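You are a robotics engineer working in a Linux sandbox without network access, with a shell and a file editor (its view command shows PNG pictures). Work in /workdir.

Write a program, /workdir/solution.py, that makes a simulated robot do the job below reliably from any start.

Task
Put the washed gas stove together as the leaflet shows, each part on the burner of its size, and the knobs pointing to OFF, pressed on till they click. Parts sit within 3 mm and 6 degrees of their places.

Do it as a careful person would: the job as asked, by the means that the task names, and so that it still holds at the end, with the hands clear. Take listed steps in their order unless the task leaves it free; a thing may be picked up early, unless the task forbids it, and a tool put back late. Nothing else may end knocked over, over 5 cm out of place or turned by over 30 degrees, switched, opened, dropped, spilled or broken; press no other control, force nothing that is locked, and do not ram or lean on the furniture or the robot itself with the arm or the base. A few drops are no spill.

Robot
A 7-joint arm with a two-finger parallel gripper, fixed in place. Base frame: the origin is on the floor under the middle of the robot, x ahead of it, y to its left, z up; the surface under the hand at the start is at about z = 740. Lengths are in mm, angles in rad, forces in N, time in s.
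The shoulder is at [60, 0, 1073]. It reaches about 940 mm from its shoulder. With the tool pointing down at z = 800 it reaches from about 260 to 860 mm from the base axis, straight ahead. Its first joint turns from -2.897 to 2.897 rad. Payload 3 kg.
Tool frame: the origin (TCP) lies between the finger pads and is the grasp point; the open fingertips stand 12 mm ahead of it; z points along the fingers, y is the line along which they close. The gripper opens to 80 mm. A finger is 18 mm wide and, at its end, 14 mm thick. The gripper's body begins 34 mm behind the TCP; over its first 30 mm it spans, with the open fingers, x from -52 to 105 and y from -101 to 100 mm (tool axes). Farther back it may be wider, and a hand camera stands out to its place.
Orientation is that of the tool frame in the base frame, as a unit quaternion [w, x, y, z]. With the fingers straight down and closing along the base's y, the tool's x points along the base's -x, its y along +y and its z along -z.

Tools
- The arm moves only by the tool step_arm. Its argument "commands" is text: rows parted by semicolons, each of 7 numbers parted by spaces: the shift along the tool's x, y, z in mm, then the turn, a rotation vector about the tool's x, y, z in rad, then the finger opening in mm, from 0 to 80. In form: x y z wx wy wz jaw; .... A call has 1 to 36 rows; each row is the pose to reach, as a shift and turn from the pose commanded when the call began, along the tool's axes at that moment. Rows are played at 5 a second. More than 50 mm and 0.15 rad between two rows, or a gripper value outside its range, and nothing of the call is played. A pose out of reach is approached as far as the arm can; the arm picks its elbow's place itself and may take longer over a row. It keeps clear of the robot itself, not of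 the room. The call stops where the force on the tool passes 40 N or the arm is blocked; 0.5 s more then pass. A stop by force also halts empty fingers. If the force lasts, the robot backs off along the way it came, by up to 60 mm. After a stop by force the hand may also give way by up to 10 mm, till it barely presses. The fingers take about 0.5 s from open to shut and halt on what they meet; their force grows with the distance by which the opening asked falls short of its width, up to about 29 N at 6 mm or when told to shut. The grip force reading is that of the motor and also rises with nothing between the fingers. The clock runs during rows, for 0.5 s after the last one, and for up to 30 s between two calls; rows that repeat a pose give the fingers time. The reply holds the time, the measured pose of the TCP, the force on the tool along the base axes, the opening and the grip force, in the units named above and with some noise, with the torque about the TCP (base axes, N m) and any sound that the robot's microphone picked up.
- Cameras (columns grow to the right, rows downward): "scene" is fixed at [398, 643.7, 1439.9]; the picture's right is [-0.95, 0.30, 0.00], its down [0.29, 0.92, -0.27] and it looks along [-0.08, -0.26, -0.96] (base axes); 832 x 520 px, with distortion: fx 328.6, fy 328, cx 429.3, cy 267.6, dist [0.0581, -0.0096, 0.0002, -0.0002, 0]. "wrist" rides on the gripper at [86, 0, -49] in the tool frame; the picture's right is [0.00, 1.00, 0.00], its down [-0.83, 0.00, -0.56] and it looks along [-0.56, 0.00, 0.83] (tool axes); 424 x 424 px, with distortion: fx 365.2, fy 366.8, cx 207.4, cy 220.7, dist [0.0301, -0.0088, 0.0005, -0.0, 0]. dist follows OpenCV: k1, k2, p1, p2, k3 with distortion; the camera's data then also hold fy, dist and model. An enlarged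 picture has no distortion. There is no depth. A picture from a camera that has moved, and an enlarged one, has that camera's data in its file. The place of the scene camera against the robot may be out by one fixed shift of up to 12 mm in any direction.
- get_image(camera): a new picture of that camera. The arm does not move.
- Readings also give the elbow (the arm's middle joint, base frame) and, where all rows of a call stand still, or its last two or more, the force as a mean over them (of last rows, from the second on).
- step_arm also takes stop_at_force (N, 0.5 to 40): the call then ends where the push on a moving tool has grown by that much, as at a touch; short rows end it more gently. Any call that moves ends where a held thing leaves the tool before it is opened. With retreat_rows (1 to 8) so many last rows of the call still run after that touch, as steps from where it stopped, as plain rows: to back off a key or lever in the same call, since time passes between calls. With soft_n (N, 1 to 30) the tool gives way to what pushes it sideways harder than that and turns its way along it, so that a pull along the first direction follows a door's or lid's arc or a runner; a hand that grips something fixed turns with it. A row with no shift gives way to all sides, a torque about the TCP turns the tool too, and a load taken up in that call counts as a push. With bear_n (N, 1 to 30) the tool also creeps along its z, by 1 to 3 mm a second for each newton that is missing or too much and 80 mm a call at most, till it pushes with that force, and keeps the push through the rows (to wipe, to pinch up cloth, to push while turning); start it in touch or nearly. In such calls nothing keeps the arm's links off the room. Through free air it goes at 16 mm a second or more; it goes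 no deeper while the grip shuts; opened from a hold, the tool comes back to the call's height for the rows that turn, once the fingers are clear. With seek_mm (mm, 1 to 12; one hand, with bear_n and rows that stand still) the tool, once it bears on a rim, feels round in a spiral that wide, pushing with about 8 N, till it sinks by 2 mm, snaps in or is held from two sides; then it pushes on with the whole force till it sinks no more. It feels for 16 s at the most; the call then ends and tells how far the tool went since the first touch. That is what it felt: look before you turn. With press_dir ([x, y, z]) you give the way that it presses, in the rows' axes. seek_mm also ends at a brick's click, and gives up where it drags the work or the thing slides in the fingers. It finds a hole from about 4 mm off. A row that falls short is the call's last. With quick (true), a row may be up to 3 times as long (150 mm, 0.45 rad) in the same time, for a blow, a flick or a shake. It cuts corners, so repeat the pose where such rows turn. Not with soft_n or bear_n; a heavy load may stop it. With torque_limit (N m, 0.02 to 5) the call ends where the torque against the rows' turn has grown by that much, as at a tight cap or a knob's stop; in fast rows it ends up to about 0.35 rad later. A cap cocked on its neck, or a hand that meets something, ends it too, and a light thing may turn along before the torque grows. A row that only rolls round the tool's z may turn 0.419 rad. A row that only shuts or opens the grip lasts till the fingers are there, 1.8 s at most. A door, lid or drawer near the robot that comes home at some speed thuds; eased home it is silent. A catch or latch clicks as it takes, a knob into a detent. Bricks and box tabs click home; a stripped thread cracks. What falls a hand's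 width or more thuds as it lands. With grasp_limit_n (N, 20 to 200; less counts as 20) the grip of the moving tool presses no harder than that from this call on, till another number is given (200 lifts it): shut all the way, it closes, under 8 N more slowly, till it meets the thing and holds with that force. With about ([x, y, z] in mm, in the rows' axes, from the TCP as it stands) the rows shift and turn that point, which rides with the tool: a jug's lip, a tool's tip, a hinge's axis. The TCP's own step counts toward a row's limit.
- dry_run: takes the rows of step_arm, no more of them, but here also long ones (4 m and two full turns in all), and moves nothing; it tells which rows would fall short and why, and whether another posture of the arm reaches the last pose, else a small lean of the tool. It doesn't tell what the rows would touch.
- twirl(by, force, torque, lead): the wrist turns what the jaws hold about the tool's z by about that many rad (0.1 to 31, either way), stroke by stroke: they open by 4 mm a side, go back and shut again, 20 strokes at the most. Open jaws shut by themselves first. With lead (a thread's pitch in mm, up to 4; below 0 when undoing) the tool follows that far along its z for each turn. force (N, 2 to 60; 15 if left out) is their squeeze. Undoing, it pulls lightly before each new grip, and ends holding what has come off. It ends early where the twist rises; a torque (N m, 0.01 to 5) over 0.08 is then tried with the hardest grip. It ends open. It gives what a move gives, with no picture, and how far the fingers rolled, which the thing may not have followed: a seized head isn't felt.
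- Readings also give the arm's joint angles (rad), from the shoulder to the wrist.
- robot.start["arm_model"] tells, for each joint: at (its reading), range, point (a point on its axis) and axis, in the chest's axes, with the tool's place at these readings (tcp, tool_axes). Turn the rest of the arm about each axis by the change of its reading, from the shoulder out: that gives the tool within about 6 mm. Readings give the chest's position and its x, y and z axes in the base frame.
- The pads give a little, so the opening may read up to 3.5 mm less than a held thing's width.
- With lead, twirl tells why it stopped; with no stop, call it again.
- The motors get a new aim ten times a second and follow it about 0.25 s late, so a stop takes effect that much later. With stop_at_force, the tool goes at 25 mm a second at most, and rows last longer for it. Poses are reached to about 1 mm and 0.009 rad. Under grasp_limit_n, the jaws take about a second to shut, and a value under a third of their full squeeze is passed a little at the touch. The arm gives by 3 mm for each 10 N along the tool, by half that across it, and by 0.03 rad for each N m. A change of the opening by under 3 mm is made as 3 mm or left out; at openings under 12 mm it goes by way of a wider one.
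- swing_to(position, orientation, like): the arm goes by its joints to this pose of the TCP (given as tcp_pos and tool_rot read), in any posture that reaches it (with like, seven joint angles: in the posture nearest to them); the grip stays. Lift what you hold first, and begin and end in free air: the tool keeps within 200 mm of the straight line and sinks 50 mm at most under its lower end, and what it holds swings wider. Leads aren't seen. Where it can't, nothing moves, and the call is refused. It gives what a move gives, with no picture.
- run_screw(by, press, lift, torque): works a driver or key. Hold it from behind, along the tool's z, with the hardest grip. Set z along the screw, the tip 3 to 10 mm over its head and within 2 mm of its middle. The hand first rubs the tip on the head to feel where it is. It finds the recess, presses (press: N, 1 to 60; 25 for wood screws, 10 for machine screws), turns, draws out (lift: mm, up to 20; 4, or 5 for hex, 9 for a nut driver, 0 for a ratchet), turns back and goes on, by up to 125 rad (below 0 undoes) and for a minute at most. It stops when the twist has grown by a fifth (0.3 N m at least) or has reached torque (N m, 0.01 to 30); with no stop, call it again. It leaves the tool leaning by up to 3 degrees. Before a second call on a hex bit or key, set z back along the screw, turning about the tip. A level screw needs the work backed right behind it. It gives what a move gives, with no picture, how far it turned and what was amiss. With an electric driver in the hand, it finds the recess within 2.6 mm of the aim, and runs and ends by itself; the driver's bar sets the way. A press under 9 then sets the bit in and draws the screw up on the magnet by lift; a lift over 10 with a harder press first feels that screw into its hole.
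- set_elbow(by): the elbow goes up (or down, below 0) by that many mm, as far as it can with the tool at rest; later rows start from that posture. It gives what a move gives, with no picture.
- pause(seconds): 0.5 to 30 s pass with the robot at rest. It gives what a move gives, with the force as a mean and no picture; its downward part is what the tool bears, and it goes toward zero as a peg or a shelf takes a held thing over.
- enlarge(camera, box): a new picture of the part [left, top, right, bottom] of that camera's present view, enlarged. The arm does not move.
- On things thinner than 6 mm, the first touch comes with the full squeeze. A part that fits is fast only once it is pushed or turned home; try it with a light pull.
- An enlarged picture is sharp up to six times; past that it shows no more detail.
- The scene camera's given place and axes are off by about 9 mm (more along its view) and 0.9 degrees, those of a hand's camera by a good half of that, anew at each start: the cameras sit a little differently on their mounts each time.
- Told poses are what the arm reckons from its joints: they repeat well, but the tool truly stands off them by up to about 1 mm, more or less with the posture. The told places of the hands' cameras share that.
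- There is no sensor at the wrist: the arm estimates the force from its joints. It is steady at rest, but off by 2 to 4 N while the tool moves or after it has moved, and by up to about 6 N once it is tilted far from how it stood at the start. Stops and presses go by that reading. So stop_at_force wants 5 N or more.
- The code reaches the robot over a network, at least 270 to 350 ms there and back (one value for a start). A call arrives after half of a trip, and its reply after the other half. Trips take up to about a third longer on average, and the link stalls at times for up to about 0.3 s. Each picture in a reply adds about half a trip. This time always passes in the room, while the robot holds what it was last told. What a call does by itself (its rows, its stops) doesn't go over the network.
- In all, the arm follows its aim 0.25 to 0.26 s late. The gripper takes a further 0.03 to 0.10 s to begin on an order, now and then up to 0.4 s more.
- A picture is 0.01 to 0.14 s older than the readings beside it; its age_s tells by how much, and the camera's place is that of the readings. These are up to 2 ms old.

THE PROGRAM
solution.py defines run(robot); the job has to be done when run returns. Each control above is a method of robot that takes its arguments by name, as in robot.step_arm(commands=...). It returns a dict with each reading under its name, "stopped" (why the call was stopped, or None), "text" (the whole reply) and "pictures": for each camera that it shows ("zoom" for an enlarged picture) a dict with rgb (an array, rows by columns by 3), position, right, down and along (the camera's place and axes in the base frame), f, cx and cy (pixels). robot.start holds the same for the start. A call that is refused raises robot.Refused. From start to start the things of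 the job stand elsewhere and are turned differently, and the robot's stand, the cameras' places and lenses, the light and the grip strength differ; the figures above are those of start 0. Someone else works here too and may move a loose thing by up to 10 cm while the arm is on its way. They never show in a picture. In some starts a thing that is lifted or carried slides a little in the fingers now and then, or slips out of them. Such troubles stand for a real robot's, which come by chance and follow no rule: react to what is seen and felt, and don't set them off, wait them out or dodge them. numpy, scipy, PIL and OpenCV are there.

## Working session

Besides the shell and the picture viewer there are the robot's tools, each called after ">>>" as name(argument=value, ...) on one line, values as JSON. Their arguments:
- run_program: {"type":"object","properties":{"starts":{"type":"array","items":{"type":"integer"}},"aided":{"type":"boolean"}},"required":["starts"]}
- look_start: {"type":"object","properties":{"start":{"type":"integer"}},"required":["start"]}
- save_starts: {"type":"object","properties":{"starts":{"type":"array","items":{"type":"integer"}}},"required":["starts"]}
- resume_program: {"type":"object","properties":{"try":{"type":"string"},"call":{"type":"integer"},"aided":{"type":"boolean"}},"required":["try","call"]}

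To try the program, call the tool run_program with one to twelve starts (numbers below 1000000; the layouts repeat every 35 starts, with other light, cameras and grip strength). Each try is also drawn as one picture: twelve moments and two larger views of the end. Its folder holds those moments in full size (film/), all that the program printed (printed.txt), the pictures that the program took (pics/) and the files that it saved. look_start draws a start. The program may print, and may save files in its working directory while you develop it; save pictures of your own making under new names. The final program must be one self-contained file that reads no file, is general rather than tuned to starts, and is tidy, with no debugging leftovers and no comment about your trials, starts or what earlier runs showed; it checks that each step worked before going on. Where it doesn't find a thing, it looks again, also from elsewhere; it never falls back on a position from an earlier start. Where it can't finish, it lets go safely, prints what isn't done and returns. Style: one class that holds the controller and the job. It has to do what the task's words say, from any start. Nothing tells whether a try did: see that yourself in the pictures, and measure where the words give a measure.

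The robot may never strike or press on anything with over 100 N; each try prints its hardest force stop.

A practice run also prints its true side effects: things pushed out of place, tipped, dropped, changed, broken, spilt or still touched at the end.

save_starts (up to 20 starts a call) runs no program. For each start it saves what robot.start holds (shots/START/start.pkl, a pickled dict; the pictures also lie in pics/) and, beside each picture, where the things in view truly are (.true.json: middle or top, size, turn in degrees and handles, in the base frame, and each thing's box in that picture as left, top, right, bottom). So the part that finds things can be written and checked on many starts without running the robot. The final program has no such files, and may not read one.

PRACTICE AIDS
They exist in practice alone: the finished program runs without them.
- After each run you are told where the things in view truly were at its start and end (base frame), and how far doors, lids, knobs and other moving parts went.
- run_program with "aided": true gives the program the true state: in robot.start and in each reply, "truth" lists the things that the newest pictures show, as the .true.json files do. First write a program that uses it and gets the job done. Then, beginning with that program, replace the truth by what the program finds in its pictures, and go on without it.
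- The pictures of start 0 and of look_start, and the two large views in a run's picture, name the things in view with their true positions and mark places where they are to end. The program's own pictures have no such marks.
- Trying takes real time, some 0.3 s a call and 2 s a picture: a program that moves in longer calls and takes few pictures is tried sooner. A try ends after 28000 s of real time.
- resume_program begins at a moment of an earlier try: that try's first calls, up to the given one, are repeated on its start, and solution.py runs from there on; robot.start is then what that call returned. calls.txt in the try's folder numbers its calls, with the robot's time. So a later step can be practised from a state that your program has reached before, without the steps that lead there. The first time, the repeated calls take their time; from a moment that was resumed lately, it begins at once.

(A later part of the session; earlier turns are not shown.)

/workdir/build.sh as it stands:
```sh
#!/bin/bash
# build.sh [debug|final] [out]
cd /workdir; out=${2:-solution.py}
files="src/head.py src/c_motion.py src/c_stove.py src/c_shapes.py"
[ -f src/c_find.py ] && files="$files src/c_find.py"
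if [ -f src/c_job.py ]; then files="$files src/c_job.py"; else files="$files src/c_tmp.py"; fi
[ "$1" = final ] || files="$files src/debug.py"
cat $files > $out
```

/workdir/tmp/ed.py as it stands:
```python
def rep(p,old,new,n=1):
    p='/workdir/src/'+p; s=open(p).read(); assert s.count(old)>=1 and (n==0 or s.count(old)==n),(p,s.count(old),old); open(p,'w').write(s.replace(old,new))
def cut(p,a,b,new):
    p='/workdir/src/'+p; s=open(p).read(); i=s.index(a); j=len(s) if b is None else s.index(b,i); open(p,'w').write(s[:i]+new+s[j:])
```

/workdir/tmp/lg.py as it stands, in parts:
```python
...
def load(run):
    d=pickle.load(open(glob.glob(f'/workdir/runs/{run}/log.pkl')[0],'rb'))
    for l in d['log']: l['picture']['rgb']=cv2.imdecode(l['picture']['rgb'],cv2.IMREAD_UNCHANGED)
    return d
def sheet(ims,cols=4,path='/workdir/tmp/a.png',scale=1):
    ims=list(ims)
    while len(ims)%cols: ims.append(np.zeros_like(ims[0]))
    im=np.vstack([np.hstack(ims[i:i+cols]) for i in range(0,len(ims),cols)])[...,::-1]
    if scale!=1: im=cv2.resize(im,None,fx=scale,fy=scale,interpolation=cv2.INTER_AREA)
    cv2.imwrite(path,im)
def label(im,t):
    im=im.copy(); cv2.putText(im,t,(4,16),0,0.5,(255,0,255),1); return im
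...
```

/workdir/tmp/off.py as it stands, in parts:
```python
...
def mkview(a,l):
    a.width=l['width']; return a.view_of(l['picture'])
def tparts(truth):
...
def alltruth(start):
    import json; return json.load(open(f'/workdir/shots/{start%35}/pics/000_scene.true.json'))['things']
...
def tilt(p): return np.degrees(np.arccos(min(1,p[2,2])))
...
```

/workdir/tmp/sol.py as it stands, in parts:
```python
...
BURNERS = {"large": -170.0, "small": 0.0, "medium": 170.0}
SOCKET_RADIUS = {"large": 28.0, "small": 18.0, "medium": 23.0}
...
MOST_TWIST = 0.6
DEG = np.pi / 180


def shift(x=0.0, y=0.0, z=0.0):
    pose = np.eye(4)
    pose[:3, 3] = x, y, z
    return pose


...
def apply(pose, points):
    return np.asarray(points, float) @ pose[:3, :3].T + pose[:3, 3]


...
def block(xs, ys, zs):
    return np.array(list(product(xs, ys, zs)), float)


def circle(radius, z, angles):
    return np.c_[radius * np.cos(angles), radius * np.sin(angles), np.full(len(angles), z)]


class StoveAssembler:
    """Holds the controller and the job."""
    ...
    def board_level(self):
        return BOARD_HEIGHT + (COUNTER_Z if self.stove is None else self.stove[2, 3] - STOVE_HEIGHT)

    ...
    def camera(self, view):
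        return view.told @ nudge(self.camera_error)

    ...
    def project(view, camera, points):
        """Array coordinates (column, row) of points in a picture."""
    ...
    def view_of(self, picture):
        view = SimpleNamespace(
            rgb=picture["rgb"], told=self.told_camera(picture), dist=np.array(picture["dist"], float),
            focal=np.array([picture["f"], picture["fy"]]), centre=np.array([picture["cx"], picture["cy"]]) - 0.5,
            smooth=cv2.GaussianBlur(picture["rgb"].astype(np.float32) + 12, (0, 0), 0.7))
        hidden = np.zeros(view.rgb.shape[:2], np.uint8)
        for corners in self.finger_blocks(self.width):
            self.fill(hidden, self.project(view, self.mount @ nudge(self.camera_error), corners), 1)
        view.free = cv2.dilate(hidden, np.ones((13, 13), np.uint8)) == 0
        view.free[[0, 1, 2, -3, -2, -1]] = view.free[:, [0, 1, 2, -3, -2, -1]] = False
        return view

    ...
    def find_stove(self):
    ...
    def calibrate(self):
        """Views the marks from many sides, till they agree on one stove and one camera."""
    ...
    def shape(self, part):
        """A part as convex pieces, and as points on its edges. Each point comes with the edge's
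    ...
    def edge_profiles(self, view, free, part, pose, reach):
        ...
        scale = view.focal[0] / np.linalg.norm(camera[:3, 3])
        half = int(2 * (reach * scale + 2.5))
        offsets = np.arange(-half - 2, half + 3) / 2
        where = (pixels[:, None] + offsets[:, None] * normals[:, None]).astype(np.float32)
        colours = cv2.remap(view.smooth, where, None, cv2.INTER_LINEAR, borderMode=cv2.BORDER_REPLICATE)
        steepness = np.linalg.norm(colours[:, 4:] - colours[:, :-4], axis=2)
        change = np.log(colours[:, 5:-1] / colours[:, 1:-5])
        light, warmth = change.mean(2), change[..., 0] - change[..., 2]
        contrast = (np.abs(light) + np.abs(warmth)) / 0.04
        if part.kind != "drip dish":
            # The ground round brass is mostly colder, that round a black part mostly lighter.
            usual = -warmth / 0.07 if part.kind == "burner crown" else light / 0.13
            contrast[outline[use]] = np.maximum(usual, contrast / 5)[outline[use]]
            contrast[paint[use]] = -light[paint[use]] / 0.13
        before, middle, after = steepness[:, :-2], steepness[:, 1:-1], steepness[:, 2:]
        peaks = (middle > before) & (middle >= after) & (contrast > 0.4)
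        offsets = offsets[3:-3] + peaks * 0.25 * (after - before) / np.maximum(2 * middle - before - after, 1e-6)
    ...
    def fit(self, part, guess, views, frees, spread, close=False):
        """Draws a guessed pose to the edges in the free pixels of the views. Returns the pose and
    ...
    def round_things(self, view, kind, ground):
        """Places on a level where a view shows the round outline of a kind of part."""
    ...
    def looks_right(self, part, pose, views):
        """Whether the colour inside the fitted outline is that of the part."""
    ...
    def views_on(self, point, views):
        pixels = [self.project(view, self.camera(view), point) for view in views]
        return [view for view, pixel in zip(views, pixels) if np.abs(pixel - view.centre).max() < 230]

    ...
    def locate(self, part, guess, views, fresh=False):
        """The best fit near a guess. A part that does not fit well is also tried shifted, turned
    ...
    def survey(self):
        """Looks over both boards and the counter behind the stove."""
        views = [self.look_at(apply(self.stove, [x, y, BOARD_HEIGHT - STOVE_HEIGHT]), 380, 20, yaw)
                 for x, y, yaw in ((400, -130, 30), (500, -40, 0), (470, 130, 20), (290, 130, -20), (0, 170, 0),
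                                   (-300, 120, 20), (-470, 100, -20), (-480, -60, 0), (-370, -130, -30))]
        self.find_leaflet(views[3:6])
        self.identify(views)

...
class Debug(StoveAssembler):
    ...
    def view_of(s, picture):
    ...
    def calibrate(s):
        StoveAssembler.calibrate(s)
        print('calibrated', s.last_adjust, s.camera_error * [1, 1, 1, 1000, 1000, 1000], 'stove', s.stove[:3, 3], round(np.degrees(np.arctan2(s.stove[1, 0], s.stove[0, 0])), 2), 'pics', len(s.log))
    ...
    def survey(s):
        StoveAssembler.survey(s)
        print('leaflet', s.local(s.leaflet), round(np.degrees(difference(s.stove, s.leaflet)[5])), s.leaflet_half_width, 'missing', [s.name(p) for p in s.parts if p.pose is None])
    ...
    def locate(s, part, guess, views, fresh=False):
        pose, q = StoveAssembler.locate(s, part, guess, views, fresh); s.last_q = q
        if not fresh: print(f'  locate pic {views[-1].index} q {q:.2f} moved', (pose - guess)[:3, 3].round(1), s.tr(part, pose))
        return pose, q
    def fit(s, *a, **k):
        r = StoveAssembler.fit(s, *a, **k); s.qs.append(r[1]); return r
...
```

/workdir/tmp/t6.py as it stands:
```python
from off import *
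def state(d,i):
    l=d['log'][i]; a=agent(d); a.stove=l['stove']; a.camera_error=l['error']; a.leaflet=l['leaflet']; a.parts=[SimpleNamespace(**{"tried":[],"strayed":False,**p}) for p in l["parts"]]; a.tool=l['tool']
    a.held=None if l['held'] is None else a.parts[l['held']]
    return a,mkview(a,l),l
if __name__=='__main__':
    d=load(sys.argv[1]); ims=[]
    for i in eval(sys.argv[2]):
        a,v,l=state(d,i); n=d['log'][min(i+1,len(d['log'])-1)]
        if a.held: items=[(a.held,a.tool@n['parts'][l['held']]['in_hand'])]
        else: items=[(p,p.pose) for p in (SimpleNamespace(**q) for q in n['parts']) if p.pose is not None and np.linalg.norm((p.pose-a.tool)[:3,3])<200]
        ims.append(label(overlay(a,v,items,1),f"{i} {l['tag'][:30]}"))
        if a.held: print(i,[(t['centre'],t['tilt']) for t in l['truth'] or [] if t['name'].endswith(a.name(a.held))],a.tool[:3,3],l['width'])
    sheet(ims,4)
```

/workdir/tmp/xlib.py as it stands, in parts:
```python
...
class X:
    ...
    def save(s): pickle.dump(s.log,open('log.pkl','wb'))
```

```bash
cd /workdir; cp tmp/final_v2.py solution.py; head -44 runs/039_start132/diag.txt | cut -c1-150; echo ...; head -24 runs/039_start138/diag.txt | cut -c1-150; cat tmp/lg.py
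```

```text
calibrated (11, 38, np.float64(0.115)) [1.54 2.01 6.89 5.39 1.38 1.4 ] stove [506.33 336.45 806.34] -45.04 pics 13
leaflet [-48. 224. -66.] -5 216 missing ['medium drip dish']
== large drip dish large [537.  34. -58.] call 44
  plan c2.2 lean 9->9 w0 yaw 108->-85
  locate pic 22 q 0.88 moved [-0.2  0.2  0.5] vs truth [ 0.1 -0.2  0.6] tilt 0.2/0 dyaw 0.0
  still pic 23 True q 0.92 
  load pic 24 True w 0.0 q 0.64/0.94 off [-5.   1.6 -0.6] [-0.   0.2 -0.3] vs truth [ 0.4 -1.3  1.7] tilt 0.3/1 dyaw 0.0
  load pic 25 True w 0.0 q 0.89/0.89 off [-4.8  1.  -0.1] [-0.1  0.3 -0.3] vs truth [-1.   0.8  1.6] tilt 0.2/1 dyaw 0.0
    put err [0.1 0.2 3.3] entry [-0.2 -0.1] F [-0.3, -0.7, 0.6] w 0.0
  locate pic 26 q 0.87 moved [ 0.9 -0.2  0.4] vs truth [ 0.1 -0.4  0.7] tilt 0.2/0 dyaw 0.0
  misplacement [0.9 0.4 0.2 0. ]
  SEATED vs truth [-0.8 -0.3  0.3] tilt 0.0/0 dyaw 0.0
== small drip dish small [ 396. -167.  -58.] call 59
  plan c1.5 lean 9->9 w0 yaw -3->-1
  untwist 59 1 [ 1.5   0.64 -0.61] -> [ 1.07  0.55 -0.1 ] [-0. -1.  0.]
  locate pic 27 q 0.75 moved [-0.3  0.1  0.6] vs truth [-132.2   67.3    0.9] tilt 0.2/0 dyaw 0.0
  still pic 28 True q 0.86 
  load pic 29 True w 0.0 q 0.75/0.83 off [2.8 0.1 1.2] [1.3 4.9 0.6] vs truth [-133.3   68.4   37.6] tilt 5.1/0 dyaw 0.0
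  load pic 30 True w 0.0 q 0.66/0.81 off [-4.7 -1.1  1.3] [-0.4 -0.1 -0.1] vs truth [-286.5  467.9   92.6] tilt 5.2/0 dyaw 0.0
    put err [-0.1 -0.1  3.1] entry [0.5 0.1] F [0.2, -1.3, 2.1] w 0.0
  locate pic 31 q 0.77 moved [ 0.1 -0.1 -0.2] vs truth [-293.6  465.4   58.1] tilt 0.1/0 dyaw 0.0
  misplacement [ 0.1 -0.2  0.1  0. ]
  SEATED vs truth [-293.7  465.4   58.3] tilt 0.0/0 dyaw 0.0
== medium drip dish medium None call 75
  LOOKFOR medium drip dish pic 32
  found [-363.  -42.  -53.] vs truth [-286.5  227.   -52.7] tilt 5.3/0 dyaw 0.0
  plan c3.5 lean 8->13 w0 yaw -35->-27
  locate pic 44 q 0.67 moved [-0.4  1.2  0.5] vs truth [-286.9  228.3  -52.3] tilt 5.1/0 dyaw 0.0
  still pic 45 True q 0.71 
  load pic 46 True w 0.0 q 0.77/0.78 off [0.4 1.  0. ] [-0.4 -0.2  0.1] vs truth [-288.1  229.2  -15.6] tilt 4.9/0 dyaw 0.0
  load pic 47 True w 0.0 q 0.63/0.66 off [ 0.1  1.  -0.3] [-0.5 -0.4  0.1] vs truth [ 119.3 -119.9   35.1] tilt 0.2/0 dyaw 0.0
    put err [-0.2 -0.2 -0.1] entry [0.1 0.2] F [1.9, 1.3, 0.7] w 0.0
  locate pic 48 q 0.57 moved [-1.   2.3 -0.4] vs truth [ 118.5 -117.6   -0. ] tilt 0.5/0 dyaw 0.0
  misplacement [ 2.5 -0.4  0.5  0. ]
  locate pic 49 q 0.53 moved [ 3.4 -6.8  0.8] vs truth [ 122.8 -126.6    1.1] tilt 1.2/0 dyaw 0.0
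  misplacement [7.6 0.8 1.2 0. ]
  NOT SEATED vs truth [ 119.5 -119.8    0.3] tilt 0.0/0 dyaw 0.0
== medium drip dish medium [177.  -2.   1.] call 118
  plan c1.2 lean 8->9 w0 yaw 44->29
  locate pic 51 q 0.45 moved [-2.5  2.  -1.5] vs truth [ 120.3 -124.5   -0.4] tilt 0.7/0 dyaw 0.0
  LOOKFOR medium drip dish pic 52
  untwist 150 2 [ 0.67 -0.02  0.67] -> [ 0.67 -0.02  0.67] [ 0.  0. -0.]
  found [-525.   50.  -56.] vs truth [-336.5  407.4  -56. ] tilt 0.7/0 dyaw 0.0
  plan NONE
...
calibrated (11, 39, np.float64(0.116)) [ 4.79  0.03 -7.   -3.46  2.16 -8.24] stove [506.59 265.65 806.7 ] -45.06 pics 13
leaflet [-16. 199. -66.] 1 216 missing ['small drip dish']
== large drip dish large [538.  33. -58.] call 44
  plan c2.3 lean 9->9 w0 yaw -81->45
  locate pic 22 q 0.93 moved [0.1 0.4 0.7] vs truth [-0.  -0.9  1. ] tilt 0.1/0 dyaw 0.0
  still pic 23 True q 0.88 
  LOOKFOR large drip dish pic 25
  found [539.  27. -58.] vs truth [-0.3 -1.1  0.6] tilt 0.4/0 dyaw 0.0
  load pic 24 False w 0.0 q 0.40/0.48 off [-0.8 -0.4  1.1] [ 0.   0.1 -0.3] 
== small drip dish small [ 530. -129.  -58.] call 58
  plan c1.5 lean 9->9 w0 yaw 5->21
  locate pic 27 q 0.88 moved [-0.2  0.6 -0.8] vs truth [-0.6 -0.5  0.3] tilt 0.2/0 dyaw 0.0
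  still pic 28 True q 0.85 
  load pic 29 True w 0.0 q 0.60/0.93 off [-3.8 -1.2  0.2] [-0.7  0.8  0.3] vs truth [-0.8 -0.7  0.9] tilt 1.0/1 dyaw 0.0
  load pic 30 True w 0.0 q 0.94/0.94 off [-3.9 -1.1  0. ] [-0.9  0.8  0.3] vs truth [ 0.5 -1.5  0.8] tilt 0.2/0 dyaw 0.0
    put err [ 0.1 -0.4  3.4] entry [-0.8  0.1] F [1.3, 0.2, 1.0] w 0.0
  locate pic 31 q 0.81 moved [ 0.5  0.5 -0.1] vs truth [ 0.1 -0.9  0.6] tilt 0.2/0 dyaw 0.0
  misplacement [ 0.7 -0.1  0.2  0. ]
  SEATED vs truth [-0.4 -1.4  0.7] tilt 0.0/0 dyaw 0.0
== medium drip dish medium [ 375. -127.  -58.] call 73
  plan c1.3 lean 9->9 w0 yaw -0->7
  locate pic 32 q 0.91 moved [ 0.2  0.1 -0.1] vs truth [ 0.  -1.6  0.7] tilt 0.2/0 dyaw 0.0
  still pic 33 False q 0.31 vs truth [-11.  -43.6   0.7] tilt 0.2/0 dyaw 0.0
== large drip dish large [540.  27. -58.] call 80
import pickle,cv2,numpy as np,sys,glob
def load(run):
    d=pickle.load(open(glob.glob(f'/workdir/runs/{run}/log.pkl')[0],'rb'))
    for l in d['log']: l['picture']['rgb']=cv2.imdecode(l['picture']['rgb'],cv2.IMREAD_UNCHANGED)
    return d
def sheet(ims,cols=4,path='/workdir/tmp/a.png',scale=1):
    ims=list(ims)
    while len(ims)%cols: ims.append(np.zeros_like(ims[0]))
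    im=np.vstack([np.hstack(ims[i:i+cols]) for i in range(0,len(ims),cols)])[...,::-1]
    if scale!=1: im=cv2.resize(im,None,fx=scale,fy=scale,interpolation=cv2.INTER_AREA)
    cv2.imwrite(path,im)
def label(im,t):
    im=im.copy(); cv2.putText(im,t,(4,16),0,0.5,(255,0,255),1); return im
if __name__=='__main__':
    d=load(sys.argv[1]); L=d['log']; idx=eval(sys.argv[2])
    sheet([label(L[i]['picture']['rgb'],f"{i%len(L)} {L[i]['tag'][:40]}") for i in idx],int(sys.argv[3]) if len(sys.argv)>3 else 4,scale=float(sys.argv[4]) if len(sys.argv)>4 else 1)
```

```bash
cd /workdir/tmp; export OMP_NUM_THREADS=1; python3 lg.py 039_start132 "[13,14,15,27,28,29,31,44]" 4 0.75
```

```text
(no output)
```

View /workdir/tmp/a.png

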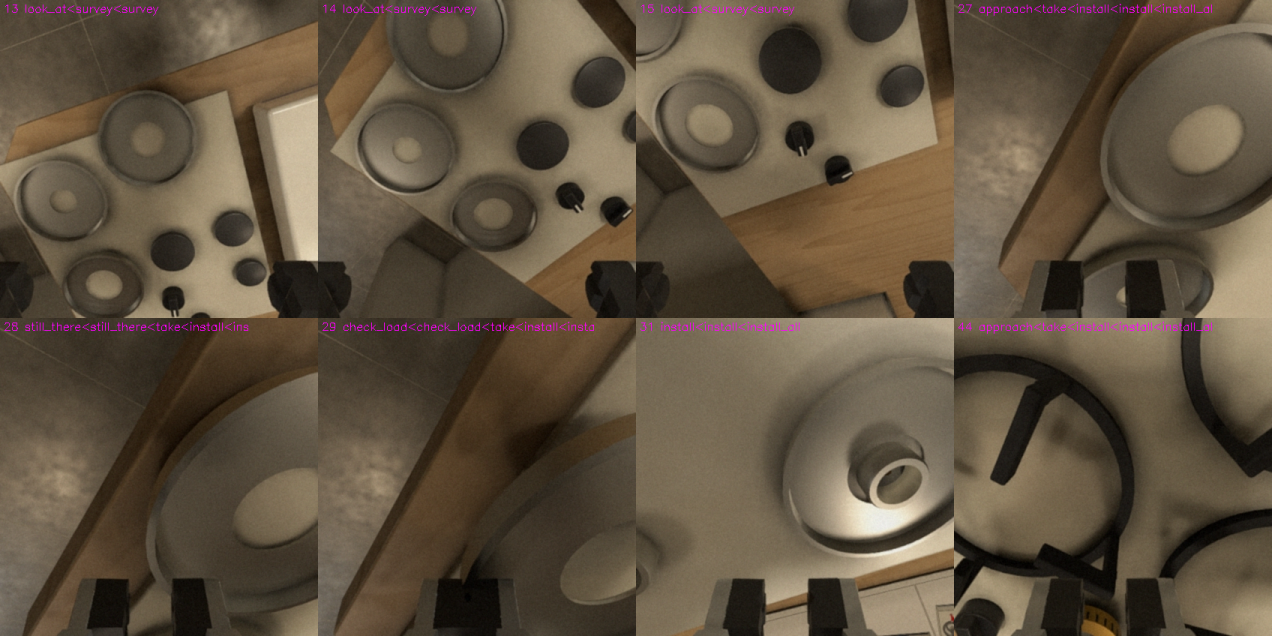

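```bash
cd /workdir/tmp; export OMP_NUM_THREADS=1; cat > t61.py <<'E'
from t6 import *
import os
for run in sys.argv[1:]:
    d=load(run); idx=[i for i,l in enumerate(d['log']) if l['tag'].startswith('look_at<survey')]
    a,v,l=state(d,idx[-1]); a.leaflet=d['log'][idx[-1]+1]['leaflet']; V=[mkview(a,d['log'][i]) for i in idx]
    places=[p for v in V for g in (a.board_level(),a.stove[2,3]) for p in a.round_things(v,'drip dish',g)]
    tried=[]
    for pl in sorted(places,key=lambda p:-p.score):
        if any(np.abs(o.pose-pl.pose).max()<8 for o in tried): continue
        tried.append(pl); out=[]
        for size in BURNERS:
            pr=SimpleNamespace(kind='drip dish',size=size,strayed=False)
            lr=a.looks_right(pr,pl.pose,V); pose,q=a.locate(pr,pl.pose,V,fresh=True)
            out.append(f"{size[0]} {q:.2f} {'ok' if lr else 'no'} z{pose[2,3]-a.board_level():.0f} t{tilt(pose):.0f} {pose[:2,3].round()}")
        print(run,apply(np.linalg.inv(a.stove),pl.pose[:3,3]).round(),round(float(pl.score),2),out)
E
python3 t61.py 039_start132 039_start138 | cut -c1-190
```

```text
039_start132 [-528.   48.  -58.] 0.67 ['l 0.50 ok z1 t1 [171. 744.]', 's 0.51 ok z0 t1 [171. 744.]', 'm 0.51 ok z1 t1 [171. 744.]']
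039_start132 [-366.  -37.  -58.] 0.61 ['l 0.52 ok z1 t1 [226. 571.]', 's 0.51 ok z-0 t2 [224. 573.]', 'm 0.52 ok z-0 t2 [225. 573.]']
039_start132 [ 524. -121.  -58.] 0.58 ['l 0.56 ok z-0 t0 [ 789. -122.]', 's 0.58 ok z0 t0 [ 796. -126.]', 'm 0.58 ok z0 t1 [ 796. -125.]']
039_start132 [535.  36. -58.] 0.58 ['l 0.79 ok z-0 t0 [910. -19.]', 's 0.62 ok z-0 t0 [910. -19.]', 'm 0.68 ok z-0 t0 [910. -19.]']
039_start132 [-528. -118.  -58.] 0.54 ['l 0.51 ok z1 t1 [ 52. 629.]', 's 0.52 ok z1 t1 [ 52. 629.]', 'm 0.50 ok z1 t1 [ 52. 629.]']
039_start132 [ 397. -168.  -58.] 0.51 ['l 0.76 ok z0 t0 [668. -62.]', 's 0.75 ok z-0 t0 [668. -62.]', 'm 0.74 ok z-0 t0 [668. -62.]']
039_start132 [-361.  -28.  -58.] 0.49 ['l 0.52 ok z1 t1 [233. 571.]', 's 0.50 ok z1 t1 [227. 571.]', 'm 0.52 ok z-0 t1 [228. 572.]']
039_start132 [528.  26. -58.] 0.48 ['l 0.61 ok z-0 t2 [908. -19.]', 's 0.55 ok z-1 t0 [900. -19.]', 'm 0.61 ok z0 t6 [907. -18.]']
039_start132 [-509.   54.  -58.] 0.33 ['l 0.48 ok z0 t1 [178. 738.]', 's 0.50 ok z-8 t1 [180. 739.]', 'm 0.49 ok z-1 t2 [182. 742.]']
039_start132 [-509.   14.  -58.] 0.3 ['l 0.47 ok z-1 t0 [156. 706.]', 's 0.47 ok z-1 t0 [156. 706.]', 'm 0.48 ok z-1 t0 [156. 706.]']
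039_start132 [-494.    9.  -58.] 0.28 ['l 0.47 ok z1 t1 [163. 693.]', 's 0.49 ok z1 t1 [163. 693.]', 'm 0.48 ok z1 t1 [167. 691.]']
039_start132 [-521. -104.  -58.] 0.27 ['l 0.46 ok z1 t0 [ 64. 633.]', 's 0.48 ok z1 t0 [ 64. 633.]', 'm 0.47 ok z-7 t1 [ 64. 631.]']
039_start132 [-360.   96.  -58.] 0.26 ['l 0.47 ok z0 t0 [318. 662.]', 's 0.46 ok z-0 t1 [323. 662.]', 'm 0.46 ok z-0 t0 [317. 658.]']
039_start132 [-392.   81.  -58.] 0.26 ['l 0.47 ok z-7 t1 [286. 671.]', 's 0.50 ok z-0 t1 [284. 675.]', 'm 0.49 ok z-0 t2 [287. 668.]']
039_start132 [-346.  -77.  -58.] 0.25 ['l 0.46 ok z-1 t0 [211. 524.]', 's 0.48 ok z-1 t0 [210. 523.]', 'm 0.49 ok z-1 t0 [212. 525.]']
039_start132 [-426.  113.  -58.] 0.24 ['l 0.48 ok z-1 t1 [286. 719.]', 's 0.51 ok z-1 t1 [288. 718.]', 'm 0.49 ok z-0 t0 [285. 722.]']
039_start138 [-529.   48.  -58.] 0.68 ['l 0.43 ok z2 t2 [171. 673.]', 's 0.42 ok z2 t2 [171. 673.]', 'm 0.42 ok z2 t2 [171. 673.]']
039_start138 [-366.  -37.  -58.] 0.6 ['l 0.45 ok z1 t1 [225. 502.]', 's 0.41 ok z-0 t1 [225. 502.]', 'm 0.43 ok z0 t1 [225. 502.]']
039_start138 [ 517. -128.  -58.] 0.58 ['l 0.46 ok z-1 t0 [ 787. -196.]', 's 0.55 ok z-1 t0 [ 788. -196.]', 'm 0.53 ok z-0 t0 [ 786. -197.]']
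039_start138 [ 376. -127.  -58.] 0.56 ['l 0.62 ok z0 t0 [682. -90.]', 's 0.77 ok z0 t0 [682. -90.]', 'm 0.83 ok z0 t0 [682. -90.]']
039_start138 [-528. -118.  -58.] 0.55 ['l 0.42 ok z1 t1 [ 50. 556.]', 's 0.42 ok z1 t1 [ 52. 559.]', 'm 0.41 ok z2 t1 [ 49. 556.]']
039_start138 [536.  35. -58.] 0.54 ['l 0.80 ok z-0 t0 [910. -91.]', 's 0.56 ok z-0 t0 [910. -91.]', 'm 0.72 ok z-0 t0 [910. -91.]']
039_start138 [528.  26. -58.] 0.52 ['l 0.68 ok z-0 t1 [909. -91.]', 's 0.48 ok z-2 t1 [901. -90.]', 'm 0.60 ok z0 t2 [908. -91.]']
039_start138 [-361.  -30.  -58.] 0.51 ['l 0.46 ok z0 t1 [227. 500.]', 's 0.41 ok z1 t1 [228. 501.]', 'm 0.43 ok z0 t1 [227. 500.]']
039_start138 [-509.   55.  -58.] 0.36 ['l 0.40 ok z-2 t1 [182. 668.]', 's 0.39 ok z-7 t1 [181. 669.]', 'm 0.40 ok z2 t1 [179. 668.]']
039_start138 [332. 110. -58.] 0.32 ['l 0.26 ok z-0 t0 [820. 109.]', 's 0.26 ok z-0 t0 [820. 109.]', 'm 0.26 ok z-0 t0 [821. 108.]']
039_start138 [-371.   97.  -58.] 0.29 ['l 0.35 ok z0 t0 [318. 596.]', 's 0.38 ok z1 t0 [311. 593.]', 'm 0.36 ok z0 t0 [310. 594.]']
039_start138 [-508.   14.  -58.] 0.28 ['l 0.34 ok z-0 t1 [158. 635.]', 's 0.31 ok z-8 t0 [158. 633.]', 'm 0.34 ok z0 t0 [160. 630.]']
039_start138 [326.  34. -58.] 0.28 ['l 0.36 ok z0 t0 [761.  56.]', 's 0.37 ok z1 t1 [759.  60.]', 'm 0.36 ok z1 t0 [758.  58.]']
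039_start138 [-494.   11.  -58.] 0.27 ['l 0.36 ok z-0 t1 [163. 622.]', 's 0.35 ok z-0 t1 [163. 622.]', 'm 0.35 ok z1 t0 [165. 624.]']
039_start138 [-346.  -79.  -58.] 0.26 ['l 0.35 ok z-1 t0 [211. 453.]', 's 0.36 ok z-9 t0 [207. 450.]', 'm 0.35 ok z-1 t0 [209. 451.]']
039_start138 [540.  -7. -58.] 0.25 ['l 0.37 ok z0 t1 [ 881. -123.]', 's 0.40 ok z0 t0 [ 882. -121.]', 'm 0.38 ok z-0 t0 [ 881. -123.]']
039_start138 [342. 103. -58.] 0.24 ['l 0.21 ok z-2 t1 [824. 100.]', 's 0.22 ok z-2 t1 [824. 100.]', 'm 0.21 ok z-2 t1 [824. 100.]']
```

```bash
cd /workdir/tmp; export OMP_NUM_THREADS=1; cat ../runs/037_start132/pics/002_wrist.json | tr -d ' \n' | cut -c1-420; echo; cat > mk_surveys.py <<'E'
"""replays the pictures of each run up to the end of the survey; stores views and calibration"""
from off import *
import json,glob,os
def pictures(run):
    for f in sorted(glob.glob(f'/workdir/runs/{run}/pics/*_wrist.json'))[1:]:
        j=json.load(open(f)); j['rgb']=cv2.imread(f[:-4]+'png')[...,::-1].copy(); yield j
class Replay(StoveAssembler):
    def __init__(s,run):
        StoveAssembler.__init__(s,Rb); s.pics=pictures(run)
    def look_at(s,*a,**k):
        s.last=next(s.pics); return s.view_of(s.last)
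    def identify(s,views,lost=None): s.views=views
if __name__=='__main__':
    seen={}
    for r in sorted(glob.glob('/workdir/runs/0*_start*')):
        n=os.path.basename(r)
        if n[:3]>='018' and n[:3] not in('035',): seen[int(n.split('start')[1])]=n
    os.makedirs('sv',exist_ok=True)
    for st,run in sorted(seen.items())[int(sys.argv[1])::2]:
        try:
            a=Replay(run); a.find_stove(); a.calibrate(); a.survey()
        except Exception as e: print(run,'fail',repr(e)[:60]); continue
        for v in a.views: del v.smooth
        pickle.dump(dict(run=run,stove=a.stove,error=a.camera_error,leaflet=a.leaflet,views=a.views),open(f'sv/{st}.pkl','wb'))
E
(python3 mk_surveys.py 0 & python3 mk_surveys.py 1; wait) 2>&1 | tail; ls sv | wc -l; python3 lg.py 039_start138 "[22,23,24,25]" 4 0.75
```

```text
{"position":[336.3,74.6,1115.8],"right":[-0.2548,0.967,-0.0043],"down":[0.908,0.2408,0.3428],"along":[0.3326,0.0834,-0.9394],"f":365.2,"cx":207.4,"cy":220.7,"fy":366.8,"dist":[0.0301,-0.0088,0.0005,-0.0,0],"model":"radial","age_s":0.123}

024_start69 fail StopIteration()
95
```

View /workdir/tmp/a.png

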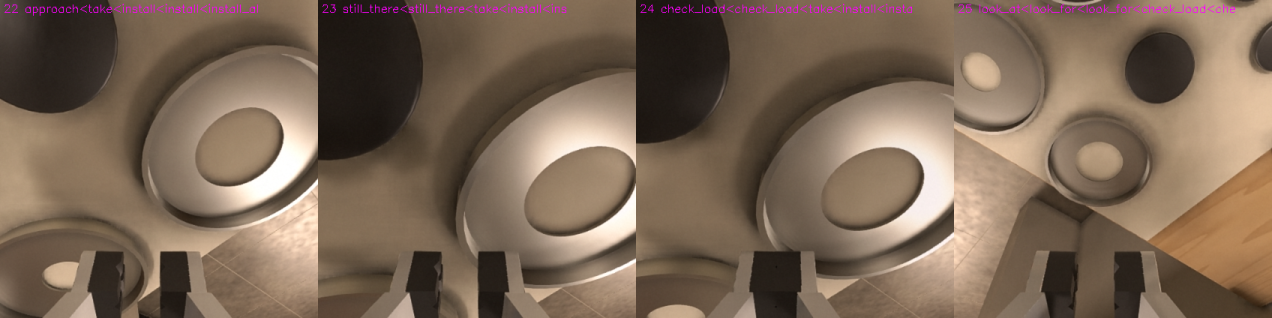

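```bash
cd /workdir/tmp; export OMP_NUM_THREADS=1; cat > svl.py <<'E'
from off import *
import glob,os
def survey(st):
    s=pickle.load(open(f'/workdir/tmp/sv/{st}.pkl','rb')); a=StoveAssembler(Rb); a.stove,a.camera_error,a.leaflet=s['stove'],s['error'],s['leaflet']
    for v in s['views']: v.smooth=cv2.GaussianBlur(v.rgb.astype(np.float32)+12,(0,0),0.7)
    return a,s['views'],tparts(alltruth(st))
STARTS=sorted(int(os.path.basename(f)[:-4]) for f in glob.glob('/workdir/tmp/sv/*.pkl'))
E
cat > t62.py <<'E'
from svl import *
def hole(self, pose, views, reach):
    steps=np.arange(-reach,reach+1,1.5)
    offsets=block(steps,steps,[0]); angles=np.arange(0,360,6)*DEG
    rings=np.array([[circle(r+1+d,1.25,angles) for d in (-2,2)] for r in SOCKET_RADIUS.values()])
    points=apply(pose,offsets[:,None,None,None]+rings)
    steps=[]
    for view in views:
        px=self.project(view,self.camera(view),points).astype(np.float32).reshape(len(offsets),-1,2)
        seen=cv2.remap(view.free.astype(np.uint8),px,None,cv2.INTER_NEAREST).reshape(-1,3,2,6,10).all((1,2,4))
        logs=np.log(cv2.remap(view.smooth,px,None,cv2.INTER_LINEAR,borderMode=cv2.BORDER_REPLICATE)).reshape(-1,3,2,6,10,3).mean(4)
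        ch=logs[:,:,0]-logs[:,:,1]
        c=np.abs(ch.mean(-1))+np.abs(ch[...,0]-ch[...,2])
        if seen.mean()>0.7: steps.append(np.sqrt(c).mean(2)**2*(seen.mean(1,keepdims=True)>0.7))
    if not steps: return None
    return np.mean(steps,0),offsets
R=[]
for st in STARTS[int(sys.argv[1])::2]:
    a,V,T=survey(st); D=[t for t in T if t.kind=='drip dish']
    places=[p for v in V for g in (a.board_level(),a.stove[2,3]) for p in a.round_things(v,'drip dish',g)]
    tried=[]
    for pl in sorted(places,key=lambda p:-p.score):
        if any(np.abs(o.pose-pl.pose).max()<8 for o in tried): continue
        tried.append(pl); r=hole(a,pl.pose,a.views_on(pl.pose[:3,3],V),7.5)
        t=min(D,key=lambda t:np.linalg.norm((t.pose-pl.pose)[:2,3])); dist=np.linalg.norm((t.pose-pl.pose)[:2,3])
        if r is None: R.append((st,dist,t.size,None,0,0,99,pl.score)); continue
        S,off=r; i,k=np.unravel_index(S.argmax(),S.shape); second=np.sort(S.max(0))[-2]
        R.append((st,dist,t.size,list(BURNERS)[k],S.max(),second,np.linalg.norm(pl.pose[:2,3]+off[i,:2]-t.pose[:2,3]),pl.score))
pickle.dump(R,open(f'r62_{sys.argv[1]}.pkl','wb'))
E
(python3 t62.py 0 & python3 t62.py 1; wait); cat > t63.py <<'E'
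import pickle,numpy as np
R=sum((pickle.load(open(f'r62_{i}.pkl','rb')) for i in (0,1)),[])
first={}
for r in R:
    if r[1]<20: first.setdefault((r[0],r[2]),r)
F=list(first.values()); print(len(F),'dishes; dist',np.percentile([r[1] for r in F],[50,90,100]).round(1))
print('wrong size',[(r[0],r[2],r[3],round(r[1],1),round(float(r[4]),3),round(float(r[5]),3)) for r in F if r[2]!=r[3]])
P=[0,2,10,50,90,100]
print('score',np.percentile([r[4] for r in F],P).round(3),'ratio',np.percentile([r[4]/(r[5]+1e-9) for r in F],P).round(2),'err',np.percentile([r[6] for r in F],P).round(1))
G=[r for r in R if r[1]>40 and r[3]]
P=[50,75,90,98,100]
print(len(G),'false: score',np.percentile([r[4] for r in G],P).round(3),'ratio',np.percentile([r[4]/(r[5]+1e-9) for r in G],P).round(2))
N=[r for r in R if r[1]<=40 and r not in F and r[3]]
print(len(N),'near: wrong',sum(r[2]!=r[3] for r in N),'ratio of wrong',np.percentile([r[4]/r[5] for r in N if r[2]!=r[3]]+[0],P).round(2))
E
python3 t63.py
```

```text
285 dishes; dist [ 2.  11.4 15. ]
wrong size [(13, 'medium', 'small', np.float64(1.3), 0.082, 0.073), (18, 'medium', 'small', np.float64(0.4), 0.116, 0.093), (49, 'large', 'medium', np.float64(11.9), 0.167, 0.161), (51, 'medium', 'small', np.float64(2.3), 0.09, 0.086), (63, 'small', 'medium', np.float64(12.2), 0.06, 0.053), (63, 'large', 'medium', np.float64(14.0), 0.129, 0.116), (65, 'large', 'medium', np.float64(12.9), 0.157, 0.123), (102, 'medium', 'large', np.float64(2.1), 0.106, 0.103), (108, 'large', 'medium', np.float64(14.6), 0.16, 0.143), (120, 'large', 'medium', np.float64(12.8), 0.153, 0.109), (124, 'medium', 'small', np.float64(1.0), 0.129, 0.12), (132, 'medium', 'small', np.float64(2.2), 0.139, 0.114), (138, 'medium', 'small', np.float64(1.7), 0.146, 0.105), (140, 'medium', 'small',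 np.float64(1.9), 0.138, 0.136), (10, 'small', 'medium', np.float64(13.9), 0.061, 0.059), (17, 'medium', 'small', np.float64(0.4), 0.117, 0.108), (22, 'medium', 'small', np.float64(2.2), 0.121, 0.12), (24, 'large', 'medium', np.float64(15.0), 0.144, 0.1), (24, 'medium', 'small', np.float64(4.2), 0.13, 0.114), (48, 'medium', 'small', np.float64(1.9), 0.109, 0.099), (50, 'large', 'medium', np.float64(11.7), 0.168, 0.145), (52, 'medium', 'small', np.float64(0.9), 0.116, 0.1), (62, 'medium', 'small', np.float64(2.1), 0.14, 0.124), (68, 'medium', 'small', np.float64(0.7), 0.144, 0.101), (101, 'large', 'medium', np.float64(13.2), 0.158, 0.112), (103, 'medium', 'small', np.float64(0.8), 0.134, 0.083), (111, 'medium', 'small', np.float64(1.1), 0.125, 0.118), (123, 'medium', 'small', np.float64(1.4), 0.144, 0.144), (127, 'medium', 'small', np.float64(1.7), 0.127, 0.114), (129, 'medium', 'small', np.float64(1.7), 0.128, 0.092), (141, 'medium', 'small', np.float64(0.8), 0.131, 0.12)]
score [0.055 0.067 0.113 0.199 0.355 0.438] ratio [1.   1.03 1.13 1.9  3.37 4.27] err [0.1 0.2 0.5 1.4 3.6 7.7]
1256 false: score [0.112 0.185 0.234 0.311 0.555] ratio [1.17 1.29 1.44 1.67 2.53]
196 near: wrong 133 ratio of wrong [1.3  1.41 1.49 1.57 1.59]
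```

```bash
cd /workdir/tmp; export OMP_NUM_THREADS=1; cat > t64.py <<'E'
from svl import *
ims=[]
for st in (132,138,103,68):
    a,V,T=survey(st); t=[t for t in T if t.kind=='drip dish' and t.size=='medium'][0]
    for k,view in enumerate(a.views_on(t.pose[:3,3],V)[:2]):
        s=np.arange(-40,40,0.5); P=t.pose[:3,3]+np.dstack([*np.meshgrid(s,s),np.full((160,160),2.5)])
        px=a.project(view,a.camera(view),P).astype(np.float32); im=cv2.remap(view.rgb,px,None,cv2.INTER_CUBIC)
        ims.append(label(np.clip(im*1.5,0,255).astype(np.uint8),f'{st} {k}'))
        rr=np.arange(14,33,1.5); ring=np.array([apply(t.pose,circle(r,2.5,np.arange(60)*6*DEG)) for r in rr])
        L=np.log(cv2.remap(view.smooth,a.project(view,a.camera(view),ring).astype(np.float32),None,cv2.INTER_LINEAR)).mean(1)
        if st in(132,103): print(st,k,'light',((L.mean(1)-L[-1].mean())*100).round().astype(int),'warm',((L[:,0]-L[:,2]-L[-1,0]+L[-1,2])*100).round().astype(int))
print(rr); sheet(ims,8)
E
python3 t64.py
```

```text
132 0 light [25 24 22 19 14  9  4  0  0  0  0  0  0] warm [7 7 7 6 6 5 4 2 1 0 0 0 0]
132 1 light [-9223372036854775808 -9223372036854775808 -9223372036854775808 -9223372036854775808 -9223372036854775808 -9223372036854775808 -9223372036854775808 -9223372036854775808 -9223372036854775808
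 -9223372036854775808 -9223372036854775808 -9223372036854775808 -9223372036854775808] warm [-9223372036854775808 -9223372036854775808 -9223372036854775808 -9223372036854775808 -9223372036854775808 -9223372036854775808 -9223372036854775808 -9223372036854775808 -9223372036854775808
 -9223372036854775808 -9223372036854775808 -9223372036854775808 -9223372036854775808]
103 0 light [16 15 13  9  6  2 -2 -4 -3 -1  0  0  0] warm [4 4 4 4 3 3 2 1 1 0 0 0 0]
103 1 light [17 16 14 11  6 -1 -5 -5 -3 -2 -1 -1  0] warm [6 6 6 5 5 4 3 2 1 0 0 0 0]
[14.  15.5 17.  18.5 20.  21.5 23.  24.5 26.  27.5 29.  30.5 32. ]/workdir/tmp/t64.py:10: RuntimeWarning: divide by zero encountered in log
  L=np.log(cv2.remap(view.smooth,a.project(view,a.camera(view),ring).astype(np.float32),None,cv2.INTER_LINEAR)).mean(1)
/workdir/tmp/t64.py:11: RuntimeWarning: invalid value encountered in subtract
  if st in(132,103): print(st,k,'light',((L.mean(1)-L[-1].mean())*100).round().astype(int),'warm',((L[:,0]-L[:,2]-L[-1,0]+L[-1,2])*100).round().astype(int))
/workdir/tmp/t64.py:11: RuntimeWarning: invalid value encountered in cast
  if st in(132,103): print(st,k,'light',((L.mean(1)-L[-1].mean())*100).round().astype(int),'warm',((L[:,0]-L[:,2]-L[-1,0]+L[-1,2])*100).round().astype(int))
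/workdir/tmp/t64.py:11: RuntimeWarning: invalid value encountered in add
  if st in(132,103): print(st,k,'light',((L.mean(1)-L[-1].mean())*100).round().astype(int),'warm',((L[:,0]-L[:,2]-L[-1,0]+L[-1,2])*100).round().astype(int))
```

View /workdir/tmp/a.png

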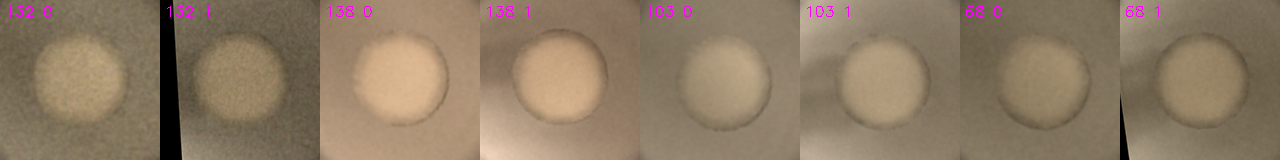

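```bash
cd /workdir/tmp; export OMP_NUM_THREADS=1; cat > t62.py <<'E'
from svl import *
def hole(self, pose, views, reach):
    steps=np.arange(-reach,reach+1,1.5)
    offsets=block(steps,steps,[0]); angles=np.arange(0,360,7.5)*DEG
    rings=np.array([[circle(r+1+d,1.25,angles) for d in (-3,0,3)] for r in SOCKET_RADIUS.values()])
    points=apply(pose,offsets[:,None,None,None]+rings)
    out=[]
    for view in views:
        px=self.project(view,self.camera(view),points).astype(np.float32).reshape(len(offsets),-1,2)
        seen=cv2.remap(view.free.astype(np.uint8),px,None,cv2.INTER_NEAREST).reshape(-1,3,3,6,8).all((1,2,4))
        logs=np.log(cv2.remap(view.smooth,px,None,cv2.INTER_LINEAR,borderMode=cv2.BORDER_REPLICATE)).reshape(-1,3,3,6,8,3).mean(4)
        L=logs.mean(-1); W=logs[...,0]-logs[...,2]
        out.append((seen,(L[:,:,0]+L[:,:,2]-2*L[:,:,1]).astype(np.float16),(W[:,:,0]-W[:,:,2]).astype(np.float16)))
    return out,offsets
R=[]
for st in STARTS[int(sys.argv[1])::2]:
    a,V,T=survey(st); D=[t for t in T if t.kind=='drip dish']
    places=[p for v in V for g in (a.board_level(),a.stove[2,3]) for p in a.round_things(v,'drip dish',g)]
    tried=[]
    for pl in sorted(places,key=lambda p:-p.score):
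        if any(np.abs(o.pose-pl.pose).max()<8 for o in tried): continue
        tried.append(pl); out,off=hole(a,pl.pose,a.views_on(pl.pose[:3,3],V),15)
        t=min(D,key=lambda t:np.linalg.norm((t.pose-pl.pose)[:2,3])); dist=np.linalg.norm((t.pose-pl.pose)[:2,3])
        near=min(T,key=lambda t:np.linalg.norm((t.pose-pl.pose)[:2,3]))
        R.append(dict(st=st,dist=dist,size=t.size,out=out,err=np.linalg.norm(pl.pose[:2,3]+off[:,:2]-t.pose[:2,3],axis=1),support=near.kind=='pan support' and np.linalg.norm((near.pose-pl.pose)[:2,3])<20))
pickle.dump(R,open(f'r62_{sys.argv[1]}.pkl','wb'))
E
(python3 t62.py 0 & python3 t62.py 1; wait); cat > t63.py <<'E'
import pickle,numpy as np
R=sum((pickle.load(open(f'r62_{i}.pkl','rb')) for i in (0,1)),[]); S=['large','small','medium']
first={}
for r in R:
    if r['dist']<20: first.setdefault((r['st'],r['size']),r)
def ev(r,k,sq,single=None):
    num=0;den=0
    for j,(seen,val,warm) in enumerate(r['out']):
        if single is not None and j!=single: continue
        c=val.astype(float)+k*warm.astype(float); c=np.tanh(c/sq); num=num+(c*seen[:,None]).sum(2); den=den+seen.sum(1)[:,None]
    if np.max(den)==0: return None,0,0,99
    s=num/np.maximum(den,6); i,j=np.unravel_index(s.argmax(),s.shape); b=np.sort(s.max(0))
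    return S[j],b[-1],b[-1]-b[-2],r['err'][i]
for k,sq in ((0,.2),(1,.2),(2,.2),(2,.4),(3,.2),(3,.4),(5,.4),(5,.8)):
    F=[(r,ev(r,k,sq)) for r in first.values()]; G=[ev(r,k,sq)[1] for r in R if r['support']]
    print(k,sq,'wrong',sum(r['size']!=e[0] for r,e in F),'score',np.percentile([e[1] for r,e in F],[0,2,10,50]).round(2),'margin',np.percentile([e[2] for r,e in F],[0,2,10,50]).round(2),'err',np.percentile([e[3] for r,e in F],[50,90,100]).round(1),'supports',np.percentile(G,[50,90,100]).round(2))
E
python3 t63.py
```

```text
0 0.2 wrong 0 score [0.2  0.25 0.3  0.47] margin [0.03 0.06 0.12 0.27] err [1.1 2.  3.4] supports [0.2  0.27 0.36]
1 0.2 wrong 0 score [0.15 0.21 0.33 0.57] margin [0.01 0.06 0.16 0.31] err [1.1 2.  4.8] supports [0.21 0.27 0.36]
2 0.2 wrong 8 score [0.08 0.16 0.3  0.68] margin [0.   0.01 0.12 0.35] err [ 1.1  2.1 15.1] supports [0.22 0.28 0.43]
2 0.4 wrong 8 score [0.05 0.09 0.19 0.45] margin [0.   0.   0.08 0.22] err [ 1.1  2.1 15.1] supports [0.15 0.2  0.34]
3 0.2 wrong 12 score [0.07 0.16 0.27 0.76] margin [0.   0.01 0.07 0.38] err [ 1.1  2.1 16.1] supports [0.23 0.29 0.48]
3 0.4 wrong 13 score [0.04 0.09 0.16 0.52] margin [0.   0.01 0.05 0.25] err [ 1.1  2.1 15.1] supports [0.16 0.21 0.38]
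5 0.4 wrong 33 score [0.04 0.09 0.13 0.62] margin [0.   0.   0.01 0.3 ] err [ 1.1 11.6 27.7] supports [0.18 0.23 0.45]
5 0.8 wrong 35 score [0.02 0.05 0.07 0.37] margin [0.   0.   0.01 0.18] err [ 1.1  9.9 26.7] supports [0.11 0.14 0.32]
```

```bash
cd /workdir/tmp; export OMP_NUM_THREADS=1; python3 - <<'E'
import sys; sys.path.insert(0,'.')
from ed import *
import os; os.chdir('/workdir')
rep('src/c_stove.py','''        hidden = np.zeros(view.rgb.shape[:2], np.uint8)
''','''        change = np.log(view.smooth[:, 2:] / view.smooth[:, :-2])
        view.grain = np.median(np.abs(change.mean(2)) + np.abs(change[..., 0] - change[..., 2]))
        hidden = np.zeros(view.rgb.shape[:2], np.uint8)
''')
rep('src/c_shapes.py','''contrast = (np.abs(light) + np.abs(warmth)) / 0.04''','''contrast = (np.abs(light) + np.abs(warmth)) / max(0.04, KG[0] * view.grain)''')
rep('src/head.py','''DEG = np.pi / 180
''','''DEG = np.pi / 180
KG = [0]
''')
E
../build.sh debug tmp/sol.py
python3 - <<'E'
s=open('svl.py').read()
s=s.replace("v.smooth=cv2.GaussianBlur(v.rgb.astype(np.float32)+12,(0,0),0.7)","v.smooth=cv2.GaussianBlur(v.rgb.astype(np.float32)+12,(0,0),0.7); c=np.log(v.smooth[:,2:]/v.smooth[:,:-2]); v.grain=np.median(np.abs(c.mean(2))+np.abs(c[...,0]-c[...,2]))")
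open('svl.py','w').write(s)
E
cat > t65.py <<'E'
from svl import *
R=[]
for st in STARTS[int(sys.argv[1])::2]:
    a,V,T=survey(st); g=np.median([v.grain for v in V])
    for k in (0,2.5,3.5,5):
        sol.KG[0]=k; tq=[];fq=[]
        for t in T:
            if t.kind=='drip dish':
                tq.append(a.fit(t,t.pose,*(lambda W:(W,[v.free for v in W]))(a.views_on(t.pose[:3,3],V)),(15,15,4,.04,.04,.3))[1]); dish=t
        for p in [t.pose for t in T if t.kind=='pan support'][:2]+[a.stove@shift(330,110,-58)]:
            W=a.views_on(p[:3,3],V); fq.append(a.fit(dish,p,W,[v.free for v in W],(15,15,4,.04,.04,.3))[1])
        R.append((st,g,k,min(tq),max(fq)))
np.save(f'r65_{sys.argv[1]}.npy',R)
E
(python3 t65.py 0 & python3 t65.py 1; wait); python3 - <<'E'
import numpy as np
R=np.vstack([np.load(f'/workdir/tmp/r65_{i}.npy') for i in (0,1)]); print('grain',np.percentile(R[:,1],[0,10,50,90,100]).round(4), R[R[:,0]==132][0,1].round(4))
for lo,hi in ((0,.012),(.012,.016),(.016,.02),(.02,1)):
    for k in (0,2.5,3.5,5):
        r=R[(R[:,2]==k)&(R[:,1]>=lo)&(R[:,1]<hi)]
        if len(r): print(lo,k,len(r),'true',np.percentile(r[:,3],[0,10,50]).round(2),'false',np.percentile(r[:,4],[50,100]).round(2))
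E
```

```text
Traceback (most recent call last):
  File "<stdin>", line 4, in <module>
  File "/workdir/tmp/ed.py", line 2, in rep
    p='/workdir/src/'+p; s=open(p).read(); assert s.count(old)>=1 and (n==0 or s.count(old)==n),(p,s.count(old),old); open(p,'w').write(s.replace(old,new))
                           ~~~~^^^
FileNotFoundError: [Errno 2] No such file or directory: '/workdir/src/src/c_stove.py'
Traceback (most recent call last):
  File "/workdir/tmp/t65.py", line 6, in <module>
    sol.KG[0]=k; tq=[];fq=[]
    ^^^^^^
AttributeError: module 'sol' has no attribute 'KG'
Traceback (most recent call last):
  File "/workdir/tmp/t65.py", line 6, in <module>
    sol.KG[0]=k; tq=[];fq=[]
    ^^^^^^
AttributeError: module 'sol' has no attribute 'KG'
Traceback (most recent call last):
  File "<stdin>", line 2, in <module>
FileNotFoundError: [Errno 2] No such file or directory: '/workdir/tmp/r65_0.npy'
```

```bash
cd /workdir/tmp; export OMP_NUM_THREADS=1; python3 - <<'E'
from ed import *
rep('c_stove.py','''        hidden = np.zeros(view.rgb.shape[:2], np.uint8)
''','''        change = np.log(view.smooth[:, 2:] / view.smooth[:, :-2])
        view.grain = np.median(np.abs(change.mean(2)) + np.abs(change[..., 0] - change[..., 2]))
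        hidden = np.zeros(view.rgb.shape[:2], np.uint8)
''')
rep('c_shapes.py','''contrast = (np.abs(light) + np.abs(warmth)) / 0.04''','''contrast = (np.abs(light) + np.abs(warmth)) / max(0.04, KG[0] * view.grain)''')
rep('head.py','''DEG = np.pi / 180
''','''DEG = np.pi / 180
KG = [0]
''')
E
../build.sh debug tmp/sol.py
(python3 t65.py 0 & python3 t65.py 1; wait); python3 - <<'E'
import numpy as np
R=np.vstack([np.load(f'/workdir/tmp/r65_{i}.npy') for i in (0,1)]); print('grain',np.percentile(R[:,1],[0,10,50,90,100]).round(4), R[R[:,0]==132][0,1].round(4))
for lo,hi in ((0,.012),(.012,.016),(.016,.02),(.02,1)):
    for k in (0,2.5,3.5,5):
        r=R[(R[:,2]==k)&(R[:,1]>=lo)&(R[:,1]<hi)]
        if len(r): print(lo,k,len(r),'true',np.percentile(r[:,3],[0,10,50]).round(2),'false',np.percentile(r[:,4],[50,100]).round(2))
E
```

```text
grain [0.0154 0.0166 0.0202 0.0299 0.0338] 0.0332
0.012 0 4 true [0.76 0.77 0.78] false [0.4  0.42]
0.012 2.5 4 true [0.76 0.77 0.78] false [0.39 0.4 ]
0.012 3.5 4 true [0.76 0.76 0.77] false [0.36 0.37]
0.012 5 4 true [0.74 0.75 0.76] false [0.33 0.34]
0.016 0 43 true [0.72 0.76 0.8 ] false [0.42 0.46]
0.016 2.5 43 true [0.71 0.76 0.8 ] false [0.39 0.43]
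0.016 3.5 43 true [0.7  0.75 0.79] false [0.36 0.4 ]
0.016 5 43 true [0.66 0.71 0.77] false [0.32 0.36]
0.02 0 48 true [0.71 0.74 0.8 ] false [0.47 0.54]
0.02 2.5 48 true [0.69 0.72 0.79] false [0.4  0.45]
0.02 3.5 48 true [0.64 0.69 0.75] false [0.35 0.39]
0.02 5 48 true [0.54 0.62 0.7 ] false [0.3  0.34]
```

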